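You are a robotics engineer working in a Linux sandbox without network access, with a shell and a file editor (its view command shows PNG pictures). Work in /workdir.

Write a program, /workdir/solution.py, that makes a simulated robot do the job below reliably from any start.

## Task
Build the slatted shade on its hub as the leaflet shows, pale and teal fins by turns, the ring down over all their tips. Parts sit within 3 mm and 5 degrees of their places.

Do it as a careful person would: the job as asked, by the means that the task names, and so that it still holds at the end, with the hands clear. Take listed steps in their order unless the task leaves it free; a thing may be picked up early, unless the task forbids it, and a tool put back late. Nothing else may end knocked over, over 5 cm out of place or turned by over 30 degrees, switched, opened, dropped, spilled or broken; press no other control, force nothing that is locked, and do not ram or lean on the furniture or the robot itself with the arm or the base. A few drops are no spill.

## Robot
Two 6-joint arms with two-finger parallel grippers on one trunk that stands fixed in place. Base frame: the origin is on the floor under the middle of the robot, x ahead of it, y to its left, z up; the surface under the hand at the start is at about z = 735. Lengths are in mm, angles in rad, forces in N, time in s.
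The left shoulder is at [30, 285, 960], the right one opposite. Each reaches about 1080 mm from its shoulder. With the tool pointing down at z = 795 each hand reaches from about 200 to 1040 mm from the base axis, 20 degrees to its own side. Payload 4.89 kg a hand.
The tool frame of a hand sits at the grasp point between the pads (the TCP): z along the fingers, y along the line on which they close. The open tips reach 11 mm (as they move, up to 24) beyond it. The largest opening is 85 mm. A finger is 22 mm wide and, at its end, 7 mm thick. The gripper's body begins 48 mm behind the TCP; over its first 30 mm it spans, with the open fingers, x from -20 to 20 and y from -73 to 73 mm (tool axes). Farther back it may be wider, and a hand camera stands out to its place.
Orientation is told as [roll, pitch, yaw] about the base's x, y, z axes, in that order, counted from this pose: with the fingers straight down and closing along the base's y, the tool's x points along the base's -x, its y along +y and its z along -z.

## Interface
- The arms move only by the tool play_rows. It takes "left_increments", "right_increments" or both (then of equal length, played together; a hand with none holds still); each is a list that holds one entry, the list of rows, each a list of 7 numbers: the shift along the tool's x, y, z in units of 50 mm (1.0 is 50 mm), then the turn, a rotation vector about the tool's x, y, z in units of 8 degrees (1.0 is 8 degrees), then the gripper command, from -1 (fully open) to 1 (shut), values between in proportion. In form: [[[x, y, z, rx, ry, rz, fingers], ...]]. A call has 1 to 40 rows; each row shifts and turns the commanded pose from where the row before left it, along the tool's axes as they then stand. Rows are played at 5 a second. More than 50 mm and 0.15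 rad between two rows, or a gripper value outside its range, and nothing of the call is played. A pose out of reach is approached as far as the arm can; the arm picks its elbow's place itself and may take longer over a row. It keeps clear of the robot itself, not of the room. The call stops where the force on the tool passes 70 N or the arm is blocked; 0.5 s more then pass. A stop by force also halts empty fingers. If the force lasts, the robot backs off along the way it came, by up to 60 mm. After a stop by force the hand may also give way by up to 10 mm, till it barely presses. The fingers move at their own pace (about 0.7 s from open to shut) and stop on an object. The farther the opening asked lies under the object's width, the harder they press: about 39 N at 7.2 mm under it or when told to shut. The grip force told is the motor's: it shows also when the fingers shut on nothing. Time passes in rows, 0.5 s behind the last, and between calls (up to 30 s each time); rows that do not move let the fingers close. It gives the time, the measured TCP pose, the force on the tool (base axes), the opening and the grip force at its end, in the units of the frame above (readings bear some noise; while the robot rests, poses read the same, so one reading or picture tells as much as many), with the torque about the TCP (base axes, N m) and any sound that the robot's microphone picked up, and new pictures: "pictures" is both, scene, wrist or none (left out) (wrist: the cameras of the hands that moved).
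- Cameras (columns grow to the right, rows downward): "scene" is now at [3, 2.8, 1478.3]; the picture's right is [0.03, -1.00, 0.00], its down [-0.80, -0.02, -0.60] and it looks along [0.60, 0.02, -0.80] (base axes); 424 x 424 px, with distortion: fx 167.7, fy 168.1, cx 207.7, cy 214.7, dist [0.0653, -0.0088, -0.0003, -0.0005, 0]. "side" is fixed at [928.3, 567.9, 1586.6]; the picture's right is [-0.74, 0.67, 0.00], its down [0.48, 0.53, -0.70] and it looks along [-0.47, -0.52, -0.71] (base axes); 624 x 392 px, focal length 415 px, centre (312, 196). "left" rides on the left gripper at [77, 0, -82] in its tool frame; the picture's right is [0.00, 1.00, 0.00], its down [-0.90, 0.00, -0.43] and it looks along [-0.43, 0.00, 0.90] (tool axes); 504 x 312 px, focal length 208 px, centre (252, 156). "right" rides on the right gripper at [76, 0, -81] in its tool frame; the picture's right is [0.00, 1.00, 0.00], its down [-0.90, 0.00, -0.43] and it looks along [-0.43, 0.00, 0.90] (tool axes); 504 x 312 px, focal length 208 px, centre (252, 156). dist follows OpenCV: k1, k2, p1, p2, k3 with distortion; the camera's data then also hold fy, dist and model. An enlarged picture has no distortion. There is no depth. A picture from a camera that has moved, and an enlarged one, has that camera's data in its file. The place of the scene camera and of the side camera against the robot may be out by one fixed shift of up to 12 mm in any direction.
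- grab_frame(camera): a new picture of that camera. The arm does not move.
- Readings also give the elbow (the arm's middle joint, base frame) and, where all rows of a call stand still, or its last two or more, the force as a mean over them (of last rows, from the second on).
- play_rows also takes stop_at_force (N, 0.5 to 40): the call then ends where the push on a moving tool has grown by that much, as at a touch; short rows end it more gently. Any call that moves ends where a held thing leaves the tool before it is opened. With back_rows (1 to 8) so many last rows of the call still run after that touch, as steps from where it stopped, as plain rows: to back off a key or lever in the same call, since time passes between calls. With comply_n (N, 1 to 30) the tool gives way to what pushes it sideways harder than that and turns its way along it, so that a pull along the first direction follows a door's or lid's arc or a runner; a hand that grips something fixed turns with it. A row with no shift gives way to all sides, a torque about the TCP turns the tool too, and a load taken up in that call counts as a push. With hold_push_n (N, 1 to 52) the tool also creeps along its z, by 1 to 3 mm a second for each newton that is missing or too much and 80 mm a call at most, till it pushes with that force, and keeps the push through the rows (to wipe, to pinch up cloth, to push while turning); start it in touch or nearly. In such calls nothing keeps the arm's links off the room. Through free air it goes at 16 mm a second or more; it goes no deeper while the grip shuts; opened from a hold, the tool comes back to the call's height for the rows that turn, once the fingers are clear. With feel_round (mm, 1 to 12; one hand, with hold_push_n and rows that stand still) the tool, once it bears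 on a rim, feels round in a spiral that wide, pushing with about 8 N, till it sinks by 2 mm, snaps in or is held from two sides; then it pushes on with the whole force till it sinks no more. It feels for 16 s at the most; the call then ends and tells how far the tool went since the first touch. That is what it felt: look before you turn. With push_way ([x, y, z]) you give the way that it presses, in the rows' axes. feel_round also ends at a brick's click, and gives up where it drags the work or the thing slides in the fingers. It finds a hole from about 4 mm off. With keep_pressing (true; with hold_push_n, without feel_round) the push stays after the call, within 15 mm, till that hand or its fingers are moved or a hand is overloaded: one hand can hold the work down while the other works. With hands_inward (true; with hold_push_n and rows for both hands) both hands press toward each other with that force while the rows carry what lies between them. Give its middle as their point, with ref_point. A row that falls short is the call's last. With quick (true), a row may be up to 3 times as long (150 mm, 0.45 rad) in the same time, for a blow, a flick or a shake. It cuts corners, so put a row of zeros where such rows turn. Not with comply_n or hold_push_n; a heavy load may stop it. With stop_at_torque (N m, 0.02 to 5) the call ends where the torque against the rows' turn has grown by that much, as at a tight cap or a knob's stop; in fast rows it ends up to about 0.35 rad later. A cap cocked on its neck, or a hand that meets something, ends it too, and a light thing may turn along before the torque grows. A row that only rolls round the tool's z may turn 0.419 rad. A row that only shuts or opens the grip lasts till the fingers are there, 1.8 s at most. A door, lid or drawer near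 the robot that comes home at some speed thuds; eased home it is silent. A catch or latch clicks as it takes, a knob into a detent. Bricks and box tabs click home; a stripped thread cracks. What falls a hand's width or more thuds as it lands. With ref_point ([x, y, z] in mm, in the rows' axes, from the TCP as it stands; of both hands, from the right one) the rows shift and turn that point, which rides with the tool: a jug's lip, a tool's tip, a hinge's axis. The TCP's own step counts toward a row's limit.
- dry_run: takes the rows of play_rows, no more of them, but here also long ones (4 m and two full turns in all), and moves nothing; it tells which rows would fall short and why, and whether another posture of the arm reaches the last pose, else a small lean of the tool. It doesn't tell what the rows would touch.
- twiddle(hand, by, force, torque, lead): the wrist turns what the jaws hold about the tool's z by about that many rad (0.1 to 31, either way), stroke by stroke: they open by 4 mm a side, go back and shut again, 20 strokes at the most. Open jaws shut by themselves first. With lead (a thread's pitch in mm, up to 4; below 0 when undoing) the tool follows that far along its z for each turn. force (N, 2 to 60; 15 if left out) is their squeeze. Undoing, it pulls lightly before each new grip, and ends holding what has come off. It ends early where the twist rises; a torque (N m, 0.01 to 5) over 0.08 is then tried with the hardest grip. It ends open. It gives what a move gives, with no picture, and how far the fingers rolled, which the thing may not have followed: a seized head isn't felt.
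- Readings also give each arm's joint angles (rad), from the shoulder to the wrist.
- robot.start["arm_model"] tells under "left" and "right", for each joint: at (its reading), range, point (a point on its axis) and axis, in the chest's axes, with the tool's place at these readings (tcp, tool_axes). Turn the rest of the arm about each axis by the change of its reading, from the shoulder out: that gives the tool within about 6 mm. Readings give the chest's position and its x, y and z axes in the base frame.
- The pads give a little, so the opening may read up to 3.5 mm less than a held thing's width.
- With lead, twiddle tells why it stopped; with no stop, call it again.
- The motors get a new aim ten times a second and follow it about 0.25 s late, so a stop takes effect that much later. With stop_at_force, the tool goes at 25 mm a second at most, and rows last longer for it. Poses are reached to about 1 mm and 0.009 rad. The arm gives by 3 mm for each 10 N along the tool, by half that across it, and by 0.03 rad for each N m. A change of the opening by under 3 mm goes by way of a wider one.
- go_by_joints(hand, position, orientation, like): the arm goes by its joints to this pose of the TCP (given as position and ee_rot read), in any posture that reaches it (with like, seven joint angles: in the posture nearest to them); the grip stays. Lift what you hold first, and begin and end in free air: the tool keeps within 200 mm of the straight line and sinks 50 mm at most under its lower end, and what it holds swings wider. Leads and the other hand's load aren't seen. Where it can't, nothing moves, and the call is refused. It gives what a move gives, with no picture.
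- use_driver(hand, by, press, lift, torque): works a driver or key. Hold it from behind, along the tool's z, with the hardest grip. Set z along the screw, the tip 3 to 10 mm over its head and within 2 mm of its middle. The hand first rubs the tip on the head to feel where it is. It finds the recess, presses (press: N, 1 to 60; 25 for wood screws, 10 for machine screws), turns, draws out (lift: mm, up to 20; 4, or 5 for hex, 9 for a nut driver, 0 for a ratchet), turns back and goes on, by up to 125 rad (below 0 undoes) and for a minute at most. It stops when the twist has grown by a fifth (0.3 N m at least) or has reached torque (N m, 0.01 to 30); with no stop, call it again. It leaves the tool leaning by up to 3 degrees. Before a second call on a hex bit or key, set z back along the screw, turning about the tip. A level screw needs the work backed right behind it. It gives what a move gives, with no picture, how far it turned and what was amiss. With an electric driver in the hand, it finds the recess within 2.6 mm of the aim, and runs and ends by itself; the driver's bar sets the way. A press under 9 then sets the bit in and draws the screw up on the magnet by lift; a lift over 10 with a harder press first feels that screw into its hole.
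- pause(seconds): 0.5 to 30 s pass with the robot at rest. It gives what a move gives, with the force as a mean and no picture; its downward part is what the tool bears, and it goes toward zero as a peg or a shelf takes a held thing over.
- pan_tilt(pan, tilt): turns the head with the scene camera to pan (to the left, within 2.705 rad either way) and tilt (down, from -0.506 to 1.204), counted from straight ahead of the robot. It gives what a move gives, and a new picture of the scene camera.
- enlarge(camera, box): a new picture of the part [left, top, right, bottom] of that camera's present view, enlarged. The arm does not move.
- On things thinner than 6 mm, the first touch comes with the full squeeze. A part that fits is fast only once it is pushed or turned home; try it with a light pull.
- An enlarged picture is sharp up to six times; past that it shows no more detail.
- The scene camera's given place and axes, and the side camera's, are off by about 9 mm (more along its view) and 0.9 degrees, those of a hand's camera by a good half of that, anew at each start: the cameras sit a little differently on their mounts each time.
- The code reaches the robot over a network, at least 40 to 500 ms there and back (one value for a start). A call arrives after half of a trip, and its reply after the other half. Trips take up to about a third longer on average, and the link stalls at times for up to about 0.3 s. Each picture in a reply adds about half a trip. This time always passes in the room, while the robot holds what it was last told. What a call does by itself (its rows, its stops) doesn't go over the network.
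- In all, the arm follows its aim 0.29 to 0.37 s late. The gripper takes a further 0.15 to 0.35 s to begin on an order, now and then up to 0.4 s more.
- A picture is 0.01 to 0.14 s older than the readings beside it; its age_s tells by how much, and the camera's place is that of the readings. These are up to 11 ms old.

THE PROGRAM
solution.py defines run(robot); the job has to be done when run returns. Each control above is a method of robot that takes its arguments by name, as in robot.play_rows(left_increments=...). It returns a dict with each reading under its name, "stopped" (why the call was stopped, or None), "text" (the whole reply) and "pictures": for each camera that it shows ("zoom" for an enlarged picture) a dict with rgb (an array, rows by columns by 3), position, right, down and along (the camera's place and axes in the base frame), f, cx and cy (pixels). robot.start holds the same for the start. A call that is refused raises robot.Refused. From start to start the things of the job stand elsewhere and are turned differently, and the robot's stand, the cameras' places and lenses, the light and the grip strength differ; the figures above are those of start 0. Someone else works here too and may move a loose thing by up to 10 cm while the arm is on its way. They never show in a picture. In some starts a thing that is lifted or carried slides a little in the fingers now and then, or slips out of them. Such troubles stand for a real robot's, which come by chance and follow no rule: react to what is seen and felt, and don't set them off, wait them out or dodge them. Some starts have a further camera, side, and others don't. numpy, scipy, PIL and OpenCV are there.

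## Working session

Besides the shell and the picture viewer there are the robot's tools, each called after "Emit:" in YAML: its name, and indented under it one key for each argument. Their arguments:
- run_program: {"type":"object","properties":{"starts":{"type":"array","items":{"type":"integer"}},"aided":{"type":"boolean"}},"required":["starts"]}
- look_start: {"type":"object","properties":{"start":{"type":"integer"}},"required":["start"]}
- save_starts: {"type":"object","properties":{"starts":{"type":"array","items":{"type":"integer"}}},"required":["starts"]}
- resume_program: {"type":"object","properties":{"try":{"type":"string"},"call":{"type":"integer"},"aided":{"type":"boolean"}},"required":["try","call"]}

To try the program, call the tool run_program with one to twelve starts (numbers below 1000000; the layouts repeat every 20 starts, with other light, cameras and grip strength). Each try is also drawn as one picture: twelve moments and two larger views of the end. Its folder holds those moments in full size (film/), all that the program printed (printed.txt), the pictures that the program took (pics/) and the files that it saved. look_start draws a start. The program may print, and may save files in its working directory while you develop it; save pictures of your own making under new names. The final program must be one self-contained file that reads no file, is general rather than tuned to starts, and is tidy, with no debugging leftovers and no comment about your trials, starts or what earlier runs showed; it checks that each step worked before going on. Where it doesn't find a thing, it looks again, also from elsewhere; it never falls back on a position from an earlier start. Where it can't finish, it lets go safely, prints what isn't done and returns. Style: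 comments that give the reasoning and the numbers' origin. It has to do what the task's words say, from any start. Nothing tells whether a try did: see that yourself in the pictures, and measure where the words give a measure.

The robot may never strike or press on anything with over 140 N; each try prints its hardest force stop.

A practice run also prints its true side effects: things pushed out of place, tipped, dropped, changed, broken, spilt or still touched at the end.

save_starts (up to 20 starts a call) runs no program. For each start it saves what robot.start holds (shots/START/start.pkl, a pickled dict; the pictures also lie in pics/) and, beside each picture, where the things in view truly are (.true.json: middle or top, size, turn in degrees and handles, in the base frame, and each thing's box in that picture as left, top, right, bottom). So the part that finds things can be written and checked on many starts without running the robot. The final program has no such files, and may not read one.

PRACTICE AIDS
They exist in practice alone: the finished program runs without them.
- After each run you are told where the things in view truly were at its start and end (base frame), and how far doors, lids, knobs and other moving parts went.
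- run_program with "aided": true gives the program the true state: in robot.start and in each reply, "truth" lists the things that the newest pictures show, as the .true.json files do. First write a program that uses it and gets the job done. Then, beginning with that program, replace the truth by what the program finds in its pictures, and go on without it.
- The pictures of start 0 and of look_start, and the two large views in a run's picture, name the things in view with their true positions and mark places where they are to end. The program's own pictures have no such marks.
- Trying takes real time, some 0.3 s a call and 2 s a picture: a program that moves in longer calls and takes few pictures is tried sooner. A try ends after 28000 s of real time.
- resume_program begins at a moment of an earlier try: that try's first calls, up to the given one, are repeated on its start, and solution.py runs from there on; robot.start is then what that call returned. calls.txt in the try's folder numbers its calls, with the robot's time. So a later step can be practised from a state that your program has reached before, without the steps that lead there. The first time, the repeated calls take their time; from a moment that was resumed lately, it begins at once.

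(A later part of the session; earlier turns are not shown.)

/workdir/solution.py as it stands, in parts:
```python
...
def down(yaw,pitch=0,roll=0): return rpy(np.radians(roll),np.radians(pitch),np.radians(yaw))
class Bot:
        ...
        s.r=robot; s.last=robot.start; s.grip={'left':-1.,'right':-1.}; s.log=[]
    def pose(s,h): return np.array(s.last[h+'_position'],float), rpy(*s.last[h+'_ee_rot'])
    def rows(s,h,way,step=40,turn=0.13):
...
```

```bash
mkdir -p /workdir/src; cd /workdir/src; cat > 10_head.py <<'E'
"""Builds the slatted shade in the leaflet's order: liner over the lamp, four pale fins,
four teal fins between them (bellies outward), then the ring down over the eight tips.

Every part is found by laying its known outline over the pictures. The slots leave only
some 0.4 mm of play, so the hand cameras are first calibrated on the hub, and each part
is measured again in the hand before it is set down.

Lengths are in mm, forces in N. A pose is a 4 x 4 matrix in the base frame.
"""
import cv2
import numpy as np
from scipy.ndimage import gaussian_filter1d
from scipy.optimize import least_squares
from scipy.spatial.transform import Rotation

# The kit, measured in close-ups with a calibrated hand camera.
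TABLE = 735.0                       # as told; the hub's measured top refines it
HUB_RADIUS, HUB_THICK = 82.0, 22.0
HUB_SLOT = (56.0, 20.3, 6.1)        # radius of a slot's middle, its length and width as seen
LAMP_RADIUS, LAMP_HIGH = 26.0, 9.0
RING_RADIUS, RING_HOLE, RING_THICK = 66.0, 33.0, 8.0
RING_SLOT = (49.0, 14.8, 6.6)
RING_REST, RACK_TOP = 29.0, 24.0    # over the table: the ring's top on its rails, a rack's top
RACK_PITCH = 64.0
LINER_RADIUS, LINER_BORE, LINER_HIGH = 29.5, 27.3, 105.0
BOARD_THICK = 9.0
FIN_THICK, FIN_HIGH, FIN_TAB = 5.8, 124.0, 12.7     # FIN_HIGH: from shoulder to shoulder
FIN_FOOT, FIN_TIP = (-9.8, 9.8), (-13.7, -0.3)      # the tabs' spans, outward from the foot's middle

HANDS = ("left", "right")
SIDE = {"left": 1.0, "right": -1.0}
OPEN = 85.0


class Trouble(Exception):
    """A step could not be done or confirmed."""


# ---------------------------------------------------------------- poses

def shift(x=0.0, y=0.0, z=0.0):
    pose = np.eye(4)
    pose[:3, 3] = x, y, z
    return pose


def turn(roll=0.0, pitch=0.0, yaw=0.0):
    """A turn in degrees about the fixed x, y and z axes, in that order."""
    pose = np.eye(4)
    pose[:3, :3] = Rotation.from_euler("xyz", [roll, pitch, yaw], degrees=True).as_matrix()
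    return pose


def twist(six):
    """The pose given by a shift and a rotation vector."""
    pose = shift(*six[:3])
    pose[:3, :3] = cv2.Rodrigues(np.asarray(six[3:], float))[0]
    return pose


def untwist(pose):
    return np.r_[pose[:3, 3], Rotation.from_matrix(pose[:3, :3]).as_rotvec()]


def carry(pose, points):
    return np.asarray(points, float) @ pose[:3, :3].T + pose[:3, 3]


def unit(vectors):
    return vectors / np.maximum(np.linalg.norm(vectors, axis=-1, keepdims=True), 1e-9)


def wrap(degrees, period=360.0):
    return (degrees + period / 2) % period - period / 2


def yaw_of(pose):
    return np.degrees(np.arctan2(pose[1, 0], pose[0, 0]))


def tilt_of(pose):
    return np.degrees(np.arccos(np.clip(pose[2, 2], -1, 1)))


def gap(a, b):
    """How far two poses lie apart, in mm and degrees."""
    six = untwist(inv(a) @ b)
    return np.linalg.norm(six[:3]), np.degrees(np.linalg.norm(six[3:]))


inv = np.linalg.inv
DOWN = np.diag([-1.0, 1.0, -1.0, 1.0])      # the tool's axes with the fingers straight down


def tool_at(place, yaw=0.0, pitch=0.0, roll=0.0):
    return shift(*place) @ turn(roll, pitch, yaw) @ DOWN


E
cat > 20_shapes.py <<'E'
# ---------------------------------------------------------------- the parts' shapes
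# A shape's edges(eye) gives the marks that show from a place in its own frame, one row
# each: a point on an edge, the edge's direction, the way across it, and whether the far
# side of that way is known to be the brighter one (1) or not (0).
# Its pieces are convex sets of points, which serve to tell what it hides.

def marks(points, along, across, brighter=0.0):
    points = np.atleast_2d(points).astype(float)
    return np.c_[points, np.broadcast_to(along, points.shape),
                 np.broadcast_to(across, points.shape), np.full(len(points), brighter)]


def moved(pose, rows):
    axes = pose[:3, :3].T
    return np.c_[carry(pose, rows[:, :3]), rows[:, 3:6] @ axes, rows[:, 6:9] @ axes, rows[:, 9]]


def circle(radius, z, count):
    angle = np.arange(count) * 2 * np.pi / count
    out = np.c_[np.cos(angle), np.sin(angle), np.zeros(count)]
    return marks(radius * out + [0, 0, z], np.cross([0, 0, 1], out), out)


def box(xs, ys, zs):
    return np.array([(x, y, z) for x in xs for y in ys for z in zs], float)


def drum(radius, low, high):
    return np.vstack([circle(radius, z, 16)[:, :3] for z in (low, high)])


def slot_marks(radius, length, width, slots=range(8)):
    """Slots are darker than the wood round them."""
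    one = []
    for side in (-1, 1):
        sides = box(radius + length * np.linspace(-0.36, 0.36, 6), [side * width / 2], [0])
        ends = box([radius + side * length / 2], width * np.array([-0.2, 0, 0.2]), [0])
        one += [marks(sides, (1, 0, 0), (0, side, 0), 1), marks(ends, (0, 1, 0), (side, 0, 0), 1)]
    return np.vstack([np.zeros((0, 10))] + [moved(turn(yaw=45 * k), np.vstack(one)) for k in slots])


class Hub:
    """Origin in the middle of its top face, x along slot 0."""
    pieces = [drum(HUB_RADIUS, -HUB_THICK, 0), drum(LAMP_RADIUS, 0, LAMP_HIGH)]

    def __init__(self, empty_slots=range(8)):
        self.slots = slot_marks(*HUB_SLOT, empty_slots)

    def edges(self, eye):
        # Where the side wall shows, the top edge has little contrast: take the wall's foot.
        rim = circle(HUB_RADIUS, 0, 96)
        rim[rim[:, 6:9] @ eye > HUB_RADIUS, 2] = -HUB_THICK
        return np.vstack([self.slots, rim[rim[:, 2] == 0]])


class Ring:
    """Origin in the middle of its top face, x along a slot."""
    pieces = [np.vstack([carry(turn(yaw=a), box([RING_HOLE, RING_RADIUS], [0], [-RING_THICK, 0]))
                         for a in (start, start + 30)]) for start in range(0, 360, 30)]

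    def __init__(self, slots=True):
        self.rows = np.vstack([slot_marks(*RING_SLOT, range(8) if slots else []),
                               circle(RING_RADIUS, 0, 72), circle(RING_HOLE, 0, 36)])

    def edges(self, eye):
        return self.rows


class Liner:
    """Origin in the middle of its foot, z along the tube."""
    pieces = [drum(LINER_RADIUS, z, z + LINER_HIGH / 3) for z in np.arange(3) * LINER_HIGH / 3]

    def edges(self, eye):
        top, foot, bore = (circle(r, z, 40) for r, z in (
            (LINER_RADIUS, LINER_HIGH), (LINER_RADIUS, 0), (LINER_BORE, LINER_HIGH)))
        facing = top[:, 6:9] @ eye > LINER_RADIUS
        rows = [top[~facing], foot[facing]]
        if eye[2] > LINER_HIGH:
            rows.append(bore[facing])
        distance = np.hypot(*eye[:2])
        if distance > LINER_RADIUS:
            for side in (-1, 1):                # the two lines where the sight grazes the wall
                angle = np.arctan2(eye[1], eye[0]) + side * np.arccos(LINER_RADIUS / distance)
                out = np.array([np.cos(angle), np.sin(angle), 0])
                heights = box([0], [0], np.linspace(4, LINER_HIGH - 4, 20))
                rows.append(marks(LINER_RADIUS * out + heights, (0, 0, 1), out))
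        return np.vstack(rows)


def fin_sides(share):
    """The hollow and the bulging edge at a share of the height: both are parabolas."""
    bow = 4 * share * (1 - share)
    return -14.3 - 3.6 * share + 19.3 * bow, 23.8 - 15.8 * share + 24.7 * bow


class Fin:
    """Origin at the root of the foot tab, x toward the belly, z up."""
    _faces = (-FIN_THICK / 2, FIN_THICK / 2)
    pieces = [np.vstack([box(fin_sides(s), (-3, 3), [s * FIN_HIGH]) for s in (low, low + 1 / 6)])
              for low in np.arange(6) / 6] + [box(FIN_TIP, _faces, (FIN_HIGH, FIN_HIGH + FIN_TAB))]

    def __init__(self, foot_shows):
        share = np.linspace(0, 1, 25)
        hollow, belly = (np.c_[side, share * FIN_HIGH] for side in fin_sides(share))
        top = FIN_HIGH + FIN_TAB
        corners = np.vstack([
            [(FIN_FOOT[0], 0), (FIN_FOOT[0], -FIN_TAB), (FIN_FOOT[1], -FIN_TAB), (FIN_FOOT[1], 0)],
            belly, [(FIN_TIP[1], FIN_HIGH), (FIN_TIP[1], top), (FIN_TIP[0], top), (FIN_TIP[0], FIN_HIGH)],
            hollow[::-1]])
        corners = np.insert(corners, 1, 0, axis=1)
        rows = []
        for a, b in zip(corners, np.roll(corners, -1, axis=0)):
            count = 1 if np.linalg.norm(b - a) < 7.5 else 4
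            along = unit(b - a)
            rows.append(marks(np.linspace(a, b, count + 2)[1:-1], along, np.cross([0, 1, 0], along)))
        self.rows = np.vstack(rows)
        if not foot_shows:
            self.rows = self.rows[self.rows[:, 2] > 1]

    def edges(self, eye):
        # An edge is part of the silhouette where just one of its two faces looks at the eye.
        rows = []
        for y in self._faces:
            face = self.rows.copy()
            face[:, 1] = y
            narrow_shows = ((eye - face[:, :3]) * face[:, 6:9]).sum(1) > 0
            rows.append(face[narrow_shows != ((eye[1] - y) * y > 0)])
        return np.vstack(rows)


class Group:
    """Shapes that keep their places to each other, as (shape, pose) pairs."""

    def __init__(self, members):
        self.members = members

    def edges(self, eye):
        return np.vstack([moved(pose, shape.edges(carry(inv(pose), eye))) for shape, pose in self.members])


RING, LINER, STANDING_FIN, FREE_FIN = Ring(), Liner(), Fin(False), Fin(True)


def placed(shape, pose):
    return [carry(pose, piece) for piece in shape.pieces]


def tip_reach(opening):
    """How far the finger tips reach beyond the TCP: they swing from 24 (shut) to 11 (open)."""
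    return 24.0 - 13.0 * (opening / OPEN) ** 2.5


def gripper_pieces(tool, opening):
    """Pads, finger links and body, from the given sizes."""
    tip, half = tip_reach(opening), opening / 2
    pieces = [box((-20, 20), (-45, 45), (-75, -48))]
    for side in (-1, 1):
        pieces.append(np.vstack([box((-11.5, 11.5), side * np.array([half, half + 8]), (tip - 39, tip)),
                                 box((-8, 8), [side * (half + 15)], (tip - 39, tip - 8))]))
        pieces.append(np.vstack([box((-20, 20), side * np.array([half, half + 30]), (tip - 52, tip - 39)),
                                 box((-20, 20), side * np.array([10, 52 + half / 2]), [-70])]))
    return [carry(tool, piece) for piece in pieces]


E
cat > 30_vision.py <<'E'
# ---------------------------------------------------------------- finding shapes in pictures

def camera_pose(picture):
    pose = shift(*picture["position"])
    axes = np.array([picture["right"], picture["down"], picture["along"]]).T
    pose[:3, :3] = Rotation.from_matrix(axes).as_matrix()
    return pose


class View:
    """One undistorted picture with its camera; `fix` corrects the camera's given place."""
    WAYS = 12       # edge directions that the coarse search tells apart

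    def __init__(self, picture, fix, robot_pieces):
        self.given = camera_pose(picture)
        self.pose = self.given @ fix
        self.f = picture["f"]
        self.middle = np.array([picture["cx"], picture["cy"]]) - 0.5     # counted in pixel indices
        self.rgb = picture["rgb"].astype(np.float32)
        self.size = np.array(self.rgb.shape[1::-1])
        self.robot_pieces = robot_pieces
        self._ways = None

    def project(self, points, pose=None):
        pose = self.pose if pose is None else pose
        local = (points - pose[:3, 3]) @ pose[:3, :3]
        return self.f * local[..., :2] / np.maximum(local[..., 2:], 1) + self.middle

    def depth(self, points):
        return (points - self.pose[:3, 3]) @ self.pose[:3, 2]

    def colour(self, pixels):
        pixels = pixels.astype(np.float32)
        return cv2.remap(self.rgb, pixels, None, cv2.INTER_LINEAR, borderMode=cv2.BORDER_REPLICATE)

    def nearest(self, pieces):
        """A depth map of the robot's and other known pieces, grown by a few pixels."""
        depths = np.full(self.rgb.shape[:2], 1e5, np.float32)
        pieces = [p for p in self.robot_pieces + list(pieces) if self.depth(p).min() > 5]
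        for piece in sorted(pieces, key=lambda p: -self.depth(p).mean()):
            hull = cv2.convexHull(np.clip(self.project(piece), -2e4, 2e4).astype(np.int32))
            cv2.fillConvexPoly(depths, hull, float(self.depth(piece).mean()))
        return cv2.erode(depths, np.ones((7, 7), np.uint8))

    def shows(self, points, depths):
        pixels = np.rint(self.project(points)).astype(int)
        inside = ((pixels > 3) & (pixels < self.size - 4)).all(-1)
        pixels = np.clip(pixels, 0, self.size - 1)
        return inside & (depths[pixels[..., 1], pixels[..., 0]] > self.depth(points) + 3)

    def outline(self, shape, pose):
        """A shape's marks in the base frame, with their pixels and their normals there."""
        rows = moved(pose, shape.edges(carry(inv(pose), self.pose[:3, 3])))
        pixels = self.project(rows[:, :3])
        along = unit(self.project(rows[:, :3] + rows[:, 3:6]) - pixels)
        normals = np.c_[-along[:, 1], along[:, 0]]
        across = self.project(rows[:, :3] + rows[:, 6:9]) - pixels
        return rows, pixels, normals * np.where((normals * across).sum(1) < 0, -1, 1)[:, None]

    def ways(self):
        """For each direction, a map of how surely an edge runs that way, less its local mean."""
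        if self._ways is None:
            image = cv2.GaussianBlur(np.log(self.rgb + 40), (0, 0), 0.8)
            dx, dy = (cv2.Sobel(image, cv2.CV_32F, *order) / 8 for order in ((1, 0), (0, 1)))
            total = (dx * dx + dy * dy).sum(2) + 1e-9
            strength = total / (total + 0.04 ** 2)      # wood grain and noise stay under 0.04
            maps = []
            for angle in np.arange(self.WAYS) * np.pi / self.WAYS:
                part = ((dx * np.cos(angle) + dy * np.sin(angle)) ** 2).sum(2) / total
                sure = cv2.GaussianBlur((strength * part ** 6).astype(np.float32), (0, 0), 1.0)
                maps.append(sure - cv2.blur(sure, (17, 17)))
            self._ways = np.array(maps)
        return self._ways

    def edges_near(self, pixels, normals, brighter, reach):
        """The strongest edge within `reach` pixels across each mark: its offset, and if it is one."""
        steps = np.arange(-reach - 2, reach + 2.01, 0.5)
        line = pixels[:, None] + normals[:, None] * steps[:, None]
        along = np.c_[normals[:, 1], -normals[:, 0]][:, None]
        strips = np.array([self.colour(line + k * along) for k in (-1.5, 0, 1.5)])
        slopes = gaussian_filter1d(strips.mean(0), 1.5, axis=1, order=1)
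        score = np.where(brighter[:, None] > 0, slopes[..., 0], np.linalg.norm(slopes, axis=2))[:, 3:-3]
        index = np.arange(len(pixels))
        best = np.clip(score.argmax(1), 1, score.shape[1] - 2)
        before, peak, after = (score[index, best + k] for k in (-1, 0, 1))
        between = np.clip(0.5 * (before - after) / np.minimum(before - 2 * peak + after, -1e-6), -1, 1)
        # A true edge changes the colour across the mark more than along it (both per half pixel).
        sideways = np.linalg.norm(strips[2] - strips[0], axis=2)[index, best + 3] / 6
        real = (peak > 1.2) & (peak >= np.maximum(before, after)) & (peak > 1.5 * sideways)
        return steps[3:-3][best] + 0.5 * between, real


def search(shape, views, starts, span, step, hiders=(), count=3):
    """Slides the shape over the table from each pose in `starts`, by up to `span` in x and y.

    Gives the poses whose outlines lie best on edges of their direction, well apart.
    """
    tiles = [np.linspace(-s, s, 2 * int(np.ceil(s / 50)) + 1)[1::2] for s in span]
    offsets = box(*[np.arange(-s / len(t), s / len(t) + step / 2, step) for s, t in zip(span, tiles)], [0])
    depths = [view.nearest(hiders) for view in views]
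    found = []
    for tile in box(*tiles, [0]):       # within a tile the outline keeps its look
        for start in starts:
            pose = shift(*tile) @ start
            score, marks_in_all = 0, 0
            for view, depth in zip(views, depths):
                rows, _, normals = view.outline(shape, pose)
                way = np.rint(np.arctan2(normals[:, 1], normals[:, 0]) / np.pi * view.WAYS).astype(int)
                points = (rows[:, :3] + offsets[:, None]).astype(np.float32)
                u, v = np.moveaxis(np.clip(np.rint(view.project(points)).astype(int), 0, view.size - 1), -1, 0)
                score = score + (view.ways()[way % view.WAYS, v, u] * view.shows(points, depth)).sum(1)
                marks_in_all += len(rows)
            found.append((score.max() / marks_in_all, shift(*offsets[score.argmax()]) @ pose))
    best = []
    for _, pose in sorted(found, key=lambda entry: -entry[0]):
        if len(best) < count and all(gap(pose, other)[0] > 25 for other in best):
            best.append(pose)
    return best


class Match:
    """The edges that one view shows near a shape's outline."""

    def __init__(self, view, shape, pose, depths, reach):
        rows, pixels, normals = view.outline(shape, pose)
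        shown = view.shows(rows[:, :3], depths)
        self.view, self.shown, self.marks = view, int(shown.sum()), len(rows)
        self.mm = max(view.depth(rows[:, :3]).mean(), 1) / view.f       # per pixel
        offsets, real = view.edges_near(pixels, normals, rows[:, 9], np.ceil(np.clip(reach / self.mm, 2, 25)))
        keep = shown & real
        self.points = carry(inv(pose), rows[keep, :3])
        self.normals = normals[keep]
        self.pixels = pixels[keep] + self.normals * offsets[keep, None]

    def errors(self, pose, camera=None):
        """In pixels."""
        return ((self.view.project(carry(pose, self.points), camera) - self.pixels) * self.normals).sum(1)

    def agreeing(self, pose):
        return int((np.abs(self.errors(pose)) < max(1.0, 0.6 / self.mm)).sum())


# How freely a fit may move a shape along and about its own axes (mm and rad; 0 holds it).
FLAT = (30, 30, 0, 0, 0, 0.3)
FREE = (30, 30, 30, 0.3, 0.3, 0.3)
ROUND = (30, 30, 10, 0.3, 0.3, 0)


def fit(shape, views, start, freedom, reaches=(5, 3, 2, 1.5), hiders=()):
    """Draws the outline onto the nearest edges, with ever shorter reach (mm).

    Gives the pose and the share of the outline that lies on an edge there. The last count
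    looks 3 mm each way, so that a wrong pose scores about a quarter by chance.
    """
    freedom, values = np.array(freedom, float), np.zeros(6)
    depths = [view.nearest(hiders) for view in views]

    def pose_of(v):
        return start @ twist(v * freedom)

    for reach in reaches:
        matches = [Match(view, shape, pose_of(values), d, reach) for view, d in zip(views, depths)]
        scale = max(0.5, 0.15 * reach / matches[0].mm)

        def errors(v):
            pixels = np.concatenate([match.errors(pose_of(v)) for match in matches]) / scale
            return np.r_[np.sign(pixels) * np.sqrt(np.log1p(pixels ** 2)), v]     # Cauchy loss
        values = least_squares(errors, values, x_scale="jac", max_nfev=25).x
    pose = pose_of(values)
    matches = [Match(view, shape, pose, d, 3) for view, d in zip(views, depths)]
    expected = sum(max(match.shown, 0.3 * match.marks) for match in matches)
    return pose, sum(match.agreeing(pose) for match in matches) / expected


def find(shape, views, starts, span, step, freedom, hiders=(), count=2):
    """A search, then a fit of the best places: gives the best pose and its share."""
    fits = [fit(shape, views, pose, freedom, hiders=hiders)
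            for pose in search(shape, views, starts, span, step, hiders, count)]
    return max(fits, key=lambda entry: entry[1])


def turned(pose, yaws):
    return [pose @ turn(yaw=yaw) for yaw in yaws]


E
cat > 40_robot.py <<'E'
# ---------------------------------------------------------------- arms and cameras

class Body:
    """The robot's hands and cameras, with what it last read and was last told."""

    def __init__(self, robot):
        self.robot, self.reply = robot, robot.start
        self.aim = {hand: self.tool(hand) for hand in HANDS}
        self.asked = {hand: OPEN for hand in HANDS}
        self.lens = {name: robot.start["pictures"][name] for name in HANDS + ("scene",)}
        self.mount = {hand: inv(self.tool(hand)) @ camera_pose(self.lens[hand]) for hand in HANDS}
        self.fix = {name: np.eye(4) for name in self.lens}

    def tool(self, hand):
        roll, pitch, yaw = np.degrees(self.reply[hand + "_ee_rot"])
        return tool_at(self.reply[hand + "_position"], yaw, pitch, roll)

    def opening(self, hand):
        return self.reply[hand + "_width"]

    def force(self, hand):
        return np.array(self.reply[hand + "_contact_force"])

    def angles(self, hand, pose):
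        """Roll, pitch and yaw, the yaw counted so that the wrist never winds past its stop.

        The wrist turns some 170 degrees each way from the arm's own heading, which is
        about 20 degrees inward.
        """
        roll, pitch, yaw = Rotation.from_matrix((pose @ DOWN)[:3, :3]).as_euler("xyz", degrees=True)
        return np.array([roll, pitch, wrap(yaw + 20 * SIDE[hand]) - 20 * SIDE[hand]])

    def rows(self, hand, goals, step):
        """Rows from the present aim through the goals: at most `step` mm and 7 degrees each."""
        rows, here = [], self.aim[hand]
        for goal in goals:
            a, b = (np.r_[pose[:3, 3], self.angles(hand, pose)] for pose in (here, goal))
            count = np.ceil(max(np.linalg.norm(b[:3] - a[:3]) / step, np.abs(b[3:] - a[3:]).sum() / 7, 1))
            for x, y, z, roll, pitch, yaw in np.linspace(a, b, int(count) + 1)[1:]:
                there = tool_at((x, y, z), yaw, pitch, roll)
                six = untwist(inv(here) @ there)
                rows.append([*(six[:3] / 50), *(np.degrees(six[3:]) / 8), 1 - 2 * self.asked[hand] / OPEN])
                here = there
        return [[float(value) for value in row] for row in rows]

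    def play(self, hand, *goals, step=40.0, rest=1, **options):
        """Moves through the goals and rests for some rows; gives why it stopped, or None."""
        rows = self.rows(hand, goals + goals[-1:] * rest, step)
        for first in range(0, len(rows), 40):
            self.reply = self.robot.play_rows(**{hand + "_increments": [rows[first:first + 40]]}, **options)
            if self.reply["stopped"]:
                break
        # Rows count on from the last aim, not from the reached pose, unless the call broke off.
        distance, angle = gap(self.tool(hand), goals[-1])
        on_aim = not self.reply["stopped"] and distance < 4 and angle < 2
        self.aim[hand] = goals[-1] if on_aim else self.tool(hand)
        return self.reply["stopped"]

    def move(self, hand, *goals, step=40.0):
        """A move through free air, which has to arrive."""
        for _ in range(2):
            stopped = self.play(hand, *goals, step=step)
            if stopped:
                raise Trouble(f"the {hand} hand was stopped: {stopped}")
            distance, angle = gap(self.tool(hand), goals[-1])
            if distance < 4 and angle < 2:
                return
            goals = goals[-1:]
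        raise Trouble(f"the {hand} hand fell {distance:.0f} mm short")

    def travel(self, hand, goal, height):
        """Up to `height` if lower, across, and down to the goal."""
        here = self.aim[hand]
        up, over = (shift(z=max(0, height - pose[2, 3])) @ pose for pose in (here, goal))
        self.move(hand, up, over, goal)

    def settle(self, hand, goal, point=(0, 0, 0), within=0.4):
        """Creeps till a point that rides with the tool is right in x and y.

        The arm lands up to 1 mm and half a degree beside its aim, but reads true.
        """
        for _ in range(6):
            error = carry(goal, point) - carry(self.tool(hand), point)
            if np.abs(error[:2]).max() < within:
                break
            self.play(hand, shift(*(0.8 * error[:2])) @ self.aim[hand], rest=0)

    def fingers(self, hand, opening):
        self.asked[hand] = opening
        self.play(hand, self.aim[hand], rest=1)

    def watching(self, hand, target, distance, yaw=0.0, pitch=0.0, roll=0.0):
        """The tool pose at which the hand's camera looks at the target from that far."""
        tool = tool_at((0, 0, 0), yaw, pitch, roll)
        spot = carry(tool @ self.mount[hand] @ self.fix[hand], (0, 0, distance))
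        return shift(*(np.asarray(target) - spot)) @ tool

    def look(self, camera, target, radius):
        """An enlarged view of a ball of that radius round the target."""
        lens = self.lens[camera]
        pose = self.tool(camera) @ self.mount[camera] if camera in HANDS else camera_pose(lens)
        local = carry(inv(pose @ self.fix[camera]), target)
        size = np.array(lens["rgb"].shape[1::-1])
        spot = lens["f"] * local[:2] / local[2] + (lens["cx"], lens["cy"])
        high = 2 * radius * lens["f"] * np.linalg.norm(local) / local[2] ** 2
        half = size / 2 * np.clip(high / size[1], 1 / 6, 1)
        spot = np.clip(spot, half, size - half)
        corners = [int(round(value)) for value in (*(spot - half), *(spot + half))]
        reply = self.robot.enlarge(camera=camera, box=corners)
        self.reply = {**self.reply, **reply}
        pieces = [p for hand in HANDS for p in gripper_pieces(self.tool(hand), self.opening(hand))]
        return View(reply["pictures"]["zoom"], self.fix[camera], pieces)

    def face_table(self):
        """The head looks ahead and down at the middle of the arms' reach."""
        self.reply = self.robot.pan_tilt(pan=0.0, tilt=0.9)
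        self.lens["scene"] = self.reply["pictures"]["scene"]


E
cat > ../dev/rec.py <<'E'


# ---- dev harness: records all replies
import pickle as _pk, time as _tm, traceback as _tb
_run=run
_LOG=open('log.txt','w')
def log(*a): _LOG.write(' '.join(str(x) for x in a)+'\n'); _LOG.flush()
np.set_printoptions(suppress=True,precision=2,linewidth=200)
class _Rec:
    def __init__(s,r):
        s._r=r; s.start=r.start; s.Refused=r.Refused; s._f=open('rec.pkl','wb'); _pk.dump(r.start,s._f); s.n=0
    def __getattr__(s,name):
        def call(**k):
            out=getattr(s._r,name)(**k); s.n+=1; _pk.dump((name,k,out),s._f); s._f.flush()
            if out.get('stopped'): log('   [%d] stopped: %s'%(s.n,out['stopped']))
            for l in out['text'].split('\n'):
                if 'sound' in l or 'heard' in l: log('   [%d] %s'%(s.n,l))
            return out
        return call
def run(robot):
    global REC
    REC=_Rec(robot); t=_tm.time()
    try: _run(REC)
    except Exception: log(_tb.format_exc()); print('EXC')
    log('real time',_tm.time()-t,'cpu',_tm.process_time())
E
cat > ../dev/ex5.py <<'E'
def run(robot):
    b=Body(robot); T={t['name']:t for t in robot.start['truth']}
    for h in HANDS: b.travel(h,tool_at((520,350*SIDE[h],1200)),1100)
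    b.face_table()
    b.look('scene',(600,0,760),230); b.look('scene',(620,290,780),330); b.look('scene',(600,-270,780),280)
    c=T['linen liner']['centre']
    b.travel('left',b.watching('left',c,300,yaw=0,pitch=-5),1000); b.look('left',c,110); log(b.reply.keys())
    b.travel('left',b.watching('left',c,300,yaw=-80,pitch=-5),1000); b.look('left',c,110)
    for h,n in (('left','liner board'),('right','ring board')):
        c=np.array(T[n]['centre'])+(-73,0,75)
        b.travel(h,b.watching(h,c,340,yaw=-50*SIDE[h]*-1,pitch=-5),1050); b.look(h,c,150)
E
cd ..; cat src/[1-4]0_*.py dev/ex5.py dev/rec.py > solution.py
```

```text
(no output)
```

Emit:
run_program:
  starts: [1,7,18]
  aided: true

```text
start 1: the program ran to its end; ended at 28 s after 14 calls; force stops 0; side effects: none; picture: runs/007_start1/film.png
truly, at the start (base frame, mm): slotted oak hub middle [580.0, 30.0, 750.0], turned -121.0 degrees; pale fin middle [563.0, 401.0, 821.0], turned 0.0 degrees; teal fin middle [563.0, 337.0, 821.0], turned 0.0 degrees; pale fin middle [563.0, 209.0, 821.0], turned 0.0 degrees; teal fin middle [563.0, 273.0, 821.0], turned 0.0 degrees; pale fin middle [563.0, -287.0, 821.0], turned 0.0 degrees; teal fin middle [563.0, -159.0, 821.0], turned 0.0 degrees; pale fin middle [563.0, -223.0, 821.0], turned 0.0 degrees; teal fin middle [563.0, -351.0, 821.0], turned 0.0 degrees; linen liner middle [806.0, 256.0, 792.0], turned 104.0 degrees; slotted oak ring middle [696.0, -255.0, 760.0], turned -90.0 degrees; ring board middle [636.0, -255.0, 747.0], turned -90.0 degrees; liner board middle [636.0, 305.0, 747.0], turned -90.0 degrees
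truly, at the end (base frame, mm): slotted oak hub middle [580.0, 30.0, 750.0], turned -121.0 degrees; pale fin middle [563.0, 401.0, 821.0], turned 0.0 degrees; teal fin middle [563.0, 337.0, 821.0], turned 0.0 degrees; pale fin middle [563.0, 209.0, 821.0], turned 0.0 degrees; teal fin middle [563.0, 273.0, 821.0], turned 0.0 degrees; pale fin middle [563.0, -287.0, 821.0], turned 0.0 degrees; teal fin middle [563.0, -159.0, 821.0], turned 0.0 degrees; pale fin middle [563.0, -223.0, 821.0], turned 0.0 degrees; teal fin middle [563.0, -351.0, 821.0], turned 0.0 degrees; linen liner middle [806.0, 256.0, 792.0], turned 104.0 degrees; slotted oak ring middle [696.0, -255.0, 760.0], turned -90.0 degrees; ring board middle [636.0, -255.0, 747.0], turned -90.0 degrees; liner board middle [636.0, 305.0, 747.0], turned -90.0 degrees

start 7: the program ran to its end; ended at 23 s after 14 calls; force stops 0; side effects: none; picture: runs/007_start7/film.png
truly, at the start (base frame, mm): slotted oak hub middle [540.0, 18.0, 750.0], turned 156.0 degrees; pale fin middle [513.0, 401.0, 821.0], turned 0.0 degrees; teal fin middle [513.0, 337.0, 821.0], turned 0.0 degrees; pale fin middle [513.0, 209.0, 821.0], turned 0.0 degrees; teal fin middle [513.0, 273.0, 821.0], turned 0.0 degrees; pale fin middle [513.0, -287.0, 821.0], turned 0.0 degrees; teal fin middle [513.0, -159.0, 821.0], turned 0.0 degrees; pale fin middle [513.0, -223.0, 821.0], turned 0.0 degrees; teal fin middle [513.0, -351.0, 821.0], turned 0.0 degrees; linen liner middle [632.0, 299.0, 796.0], turned -80.0 degrees; slotted oak ring middle [646.0, -255.0, 760.0], turned -90.0 degrees; liner board middle [586.0, 305.0, 747.0], turned -90.0 degrees; ring board middle [586.0, -255.0, 747.0], turned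 -90.0 degrees; slatted shade leaflet middle [987.0, 129.0, 868.0], turned -103.0 degrees
truly, at the end (base frame, mm): slotted oak hub middle [540.0, 18.0, 750.0], turned 156.0 degrees; pale fin middle [513.0, 401.0, 821.0], turned 0.0 degrees; teal fin middle [513.0, 337.0, 821.0], turned 0.0 degrees; pale fin middle [513.0, 209.0, 821.0], turned 0.0 degrees; teal fin middle [513.0, 273.0, 821.0], turned 0.0 degrees; pale fin middle [513.0, -287.0, 821.0], turned 0.0 degrees; teal fin middle [513.0, -159.0, 821.0], turned 0.0 degrees; pale fin middle [513.0, -223.0, 821.0], turned 0.0 degrees; teal fin middle [513.0, -351.0, 821.0], turned 0.0 degrees; linen liner middle [632.0, 299.0, 796.0], turned -80.0 degrees; slotted oak ring middle [646.0, -255.0, 760.0], turned -90.0 degrees; liner board middle [586.0, 305.0, 747.0], turned -90.0 degrees; ring board middle [586.0, -255.0, 747.0], turned -90.0 degrees

start 18: the program ran to its end; ended at 27 s after 14 calls; force stops 0; side effects: none; picture: runs/007_start18/film.png
truly, at the start (base frame, mm): slotted oak hub middle [585.0, 27.0, 750.0], turned -1.0 degrees; pale fin middle [513.0, 401.0, 821.0], turned 0.0 degrees; teal fin middle [513.0, 337.0, 821.0], turned 0.0 degrees; pale fin middle [513.0, 209.0, 821.0], turned 0.0 degrees; teal fin middle [513.0, 273.0, 821.0], turned 0.0 degrees; pale fin middle [499.0, -284.0, 821.0], turned 1.0 degrees; teal fin middle [497.0, -156.0, 821.0], turned 1.0 degrees; pale fin middle [498.0, -220.0, 821.0], turned 1.0 degrees; teal fin middle [500.0, -348.0, 821.0], turned 1.0 degrees; linen liner middle [422.0, 436.0, 792.0], turned -63.0 degrees; slotted oak ring middle [631.0, -250.0, 760.0], turned -89.0 degrees; liner board middle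 [586.0, 305.0, 747.0], turned -90.0 degrees; ring board middle [571.0, -251.0, 747.0], turned -89.0 degrees; slatted shade leaflet middle [960.0, 13.0, 868.0], turned -88.0 degrees
truly, at the end (base frame, mm): slotted oak hub middle [585.0, 27.0, 750.0], turned -1.0 degrees; pale fin middle [513.0, 401.0, 821.0], turned 0.0 degrees; teal fin middle [513.0, 337.0, 821.0], turned 0.0 degrees; pale fin middle [513.0, 209.0, 821.0], turned 0.0 degrees; teal fin middle [513.0, 273.0, 821.0], turned 0.0 degrees; pale fin middle [499.0, -284.0, 821.0], turned 1.0 degrees; teal fin middle [497.0, -156.0, 821.0], turned 1.0 degrees; pale fin middle [498.0, -220.0, 821.0], turned 1.0 degrees; teal fin middle [500.0, -348.0, 821.0], turned 1.0 degrees; linen liner middle [422.0, 436.0, 792.0], turned -63.0 degrees; slotted oak ring middle [631.0, -250.0, 760.0], turned -89.0 degrees; liner board middle [586.0, 305.0, 747.0], turned -90.0 degrees; ring board middle [571.0, -251.0, 747.0], turned -89.0 degrees
```

```bash
cd /workdir; for d in $(ls -d runs/* | tail -3); do tail -n1 $d/log.txt; done; head -c 600 $d/log.txt; python3 - <<'E'
import glob,cv2,numpy as np
rows=[]
for d in sorted(glob.glob('runs/*'))[-3:]:
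    ims=[cv2.imread(f) for f in sorted(glob.glob(d+'/pics/*zoom.png'))]
    ims=[cv2.resize(i,(312,312),interpolation=cv2.INTER_AREA) if i.shape[0]>312 else (i[:,96:408] if k<5 else i) for k,i in enumerate(ims)]
    rows.append(np.hstack(ims[1:6]))
cv2.imwrite('pics/a.png',np.vstack(rows))
E
```

```text
real time 32.629584312438965 cpu 0.62696398
real time 30.1185040473938 cpu 0.537322505
real time 26.478179216384888 cpu 0.556317203
dict_keys(['stopped', 'text', 'time', 'left_position', 'left_ee_rot', 'left_contact_force', 'left_ft_torque', 'left_width', 'left_gripper_force', 'left_joint angles', 'left_elbow', 'right_position', 'right_ee_rot', 'right_contact_force', 'right_ft_torque', 'right_width', 'right_gripper_force', 'right_joint angles', 'right_elbow', "left joints allow a turn about the tool's z of", 'chest position', 'chest axes', 'head pan, tilt', 'truth', 'pictures', '2.05 times; it has an f, cx and cy of its own'])
real time 26.478179216384888 cpu 0.556317203
```

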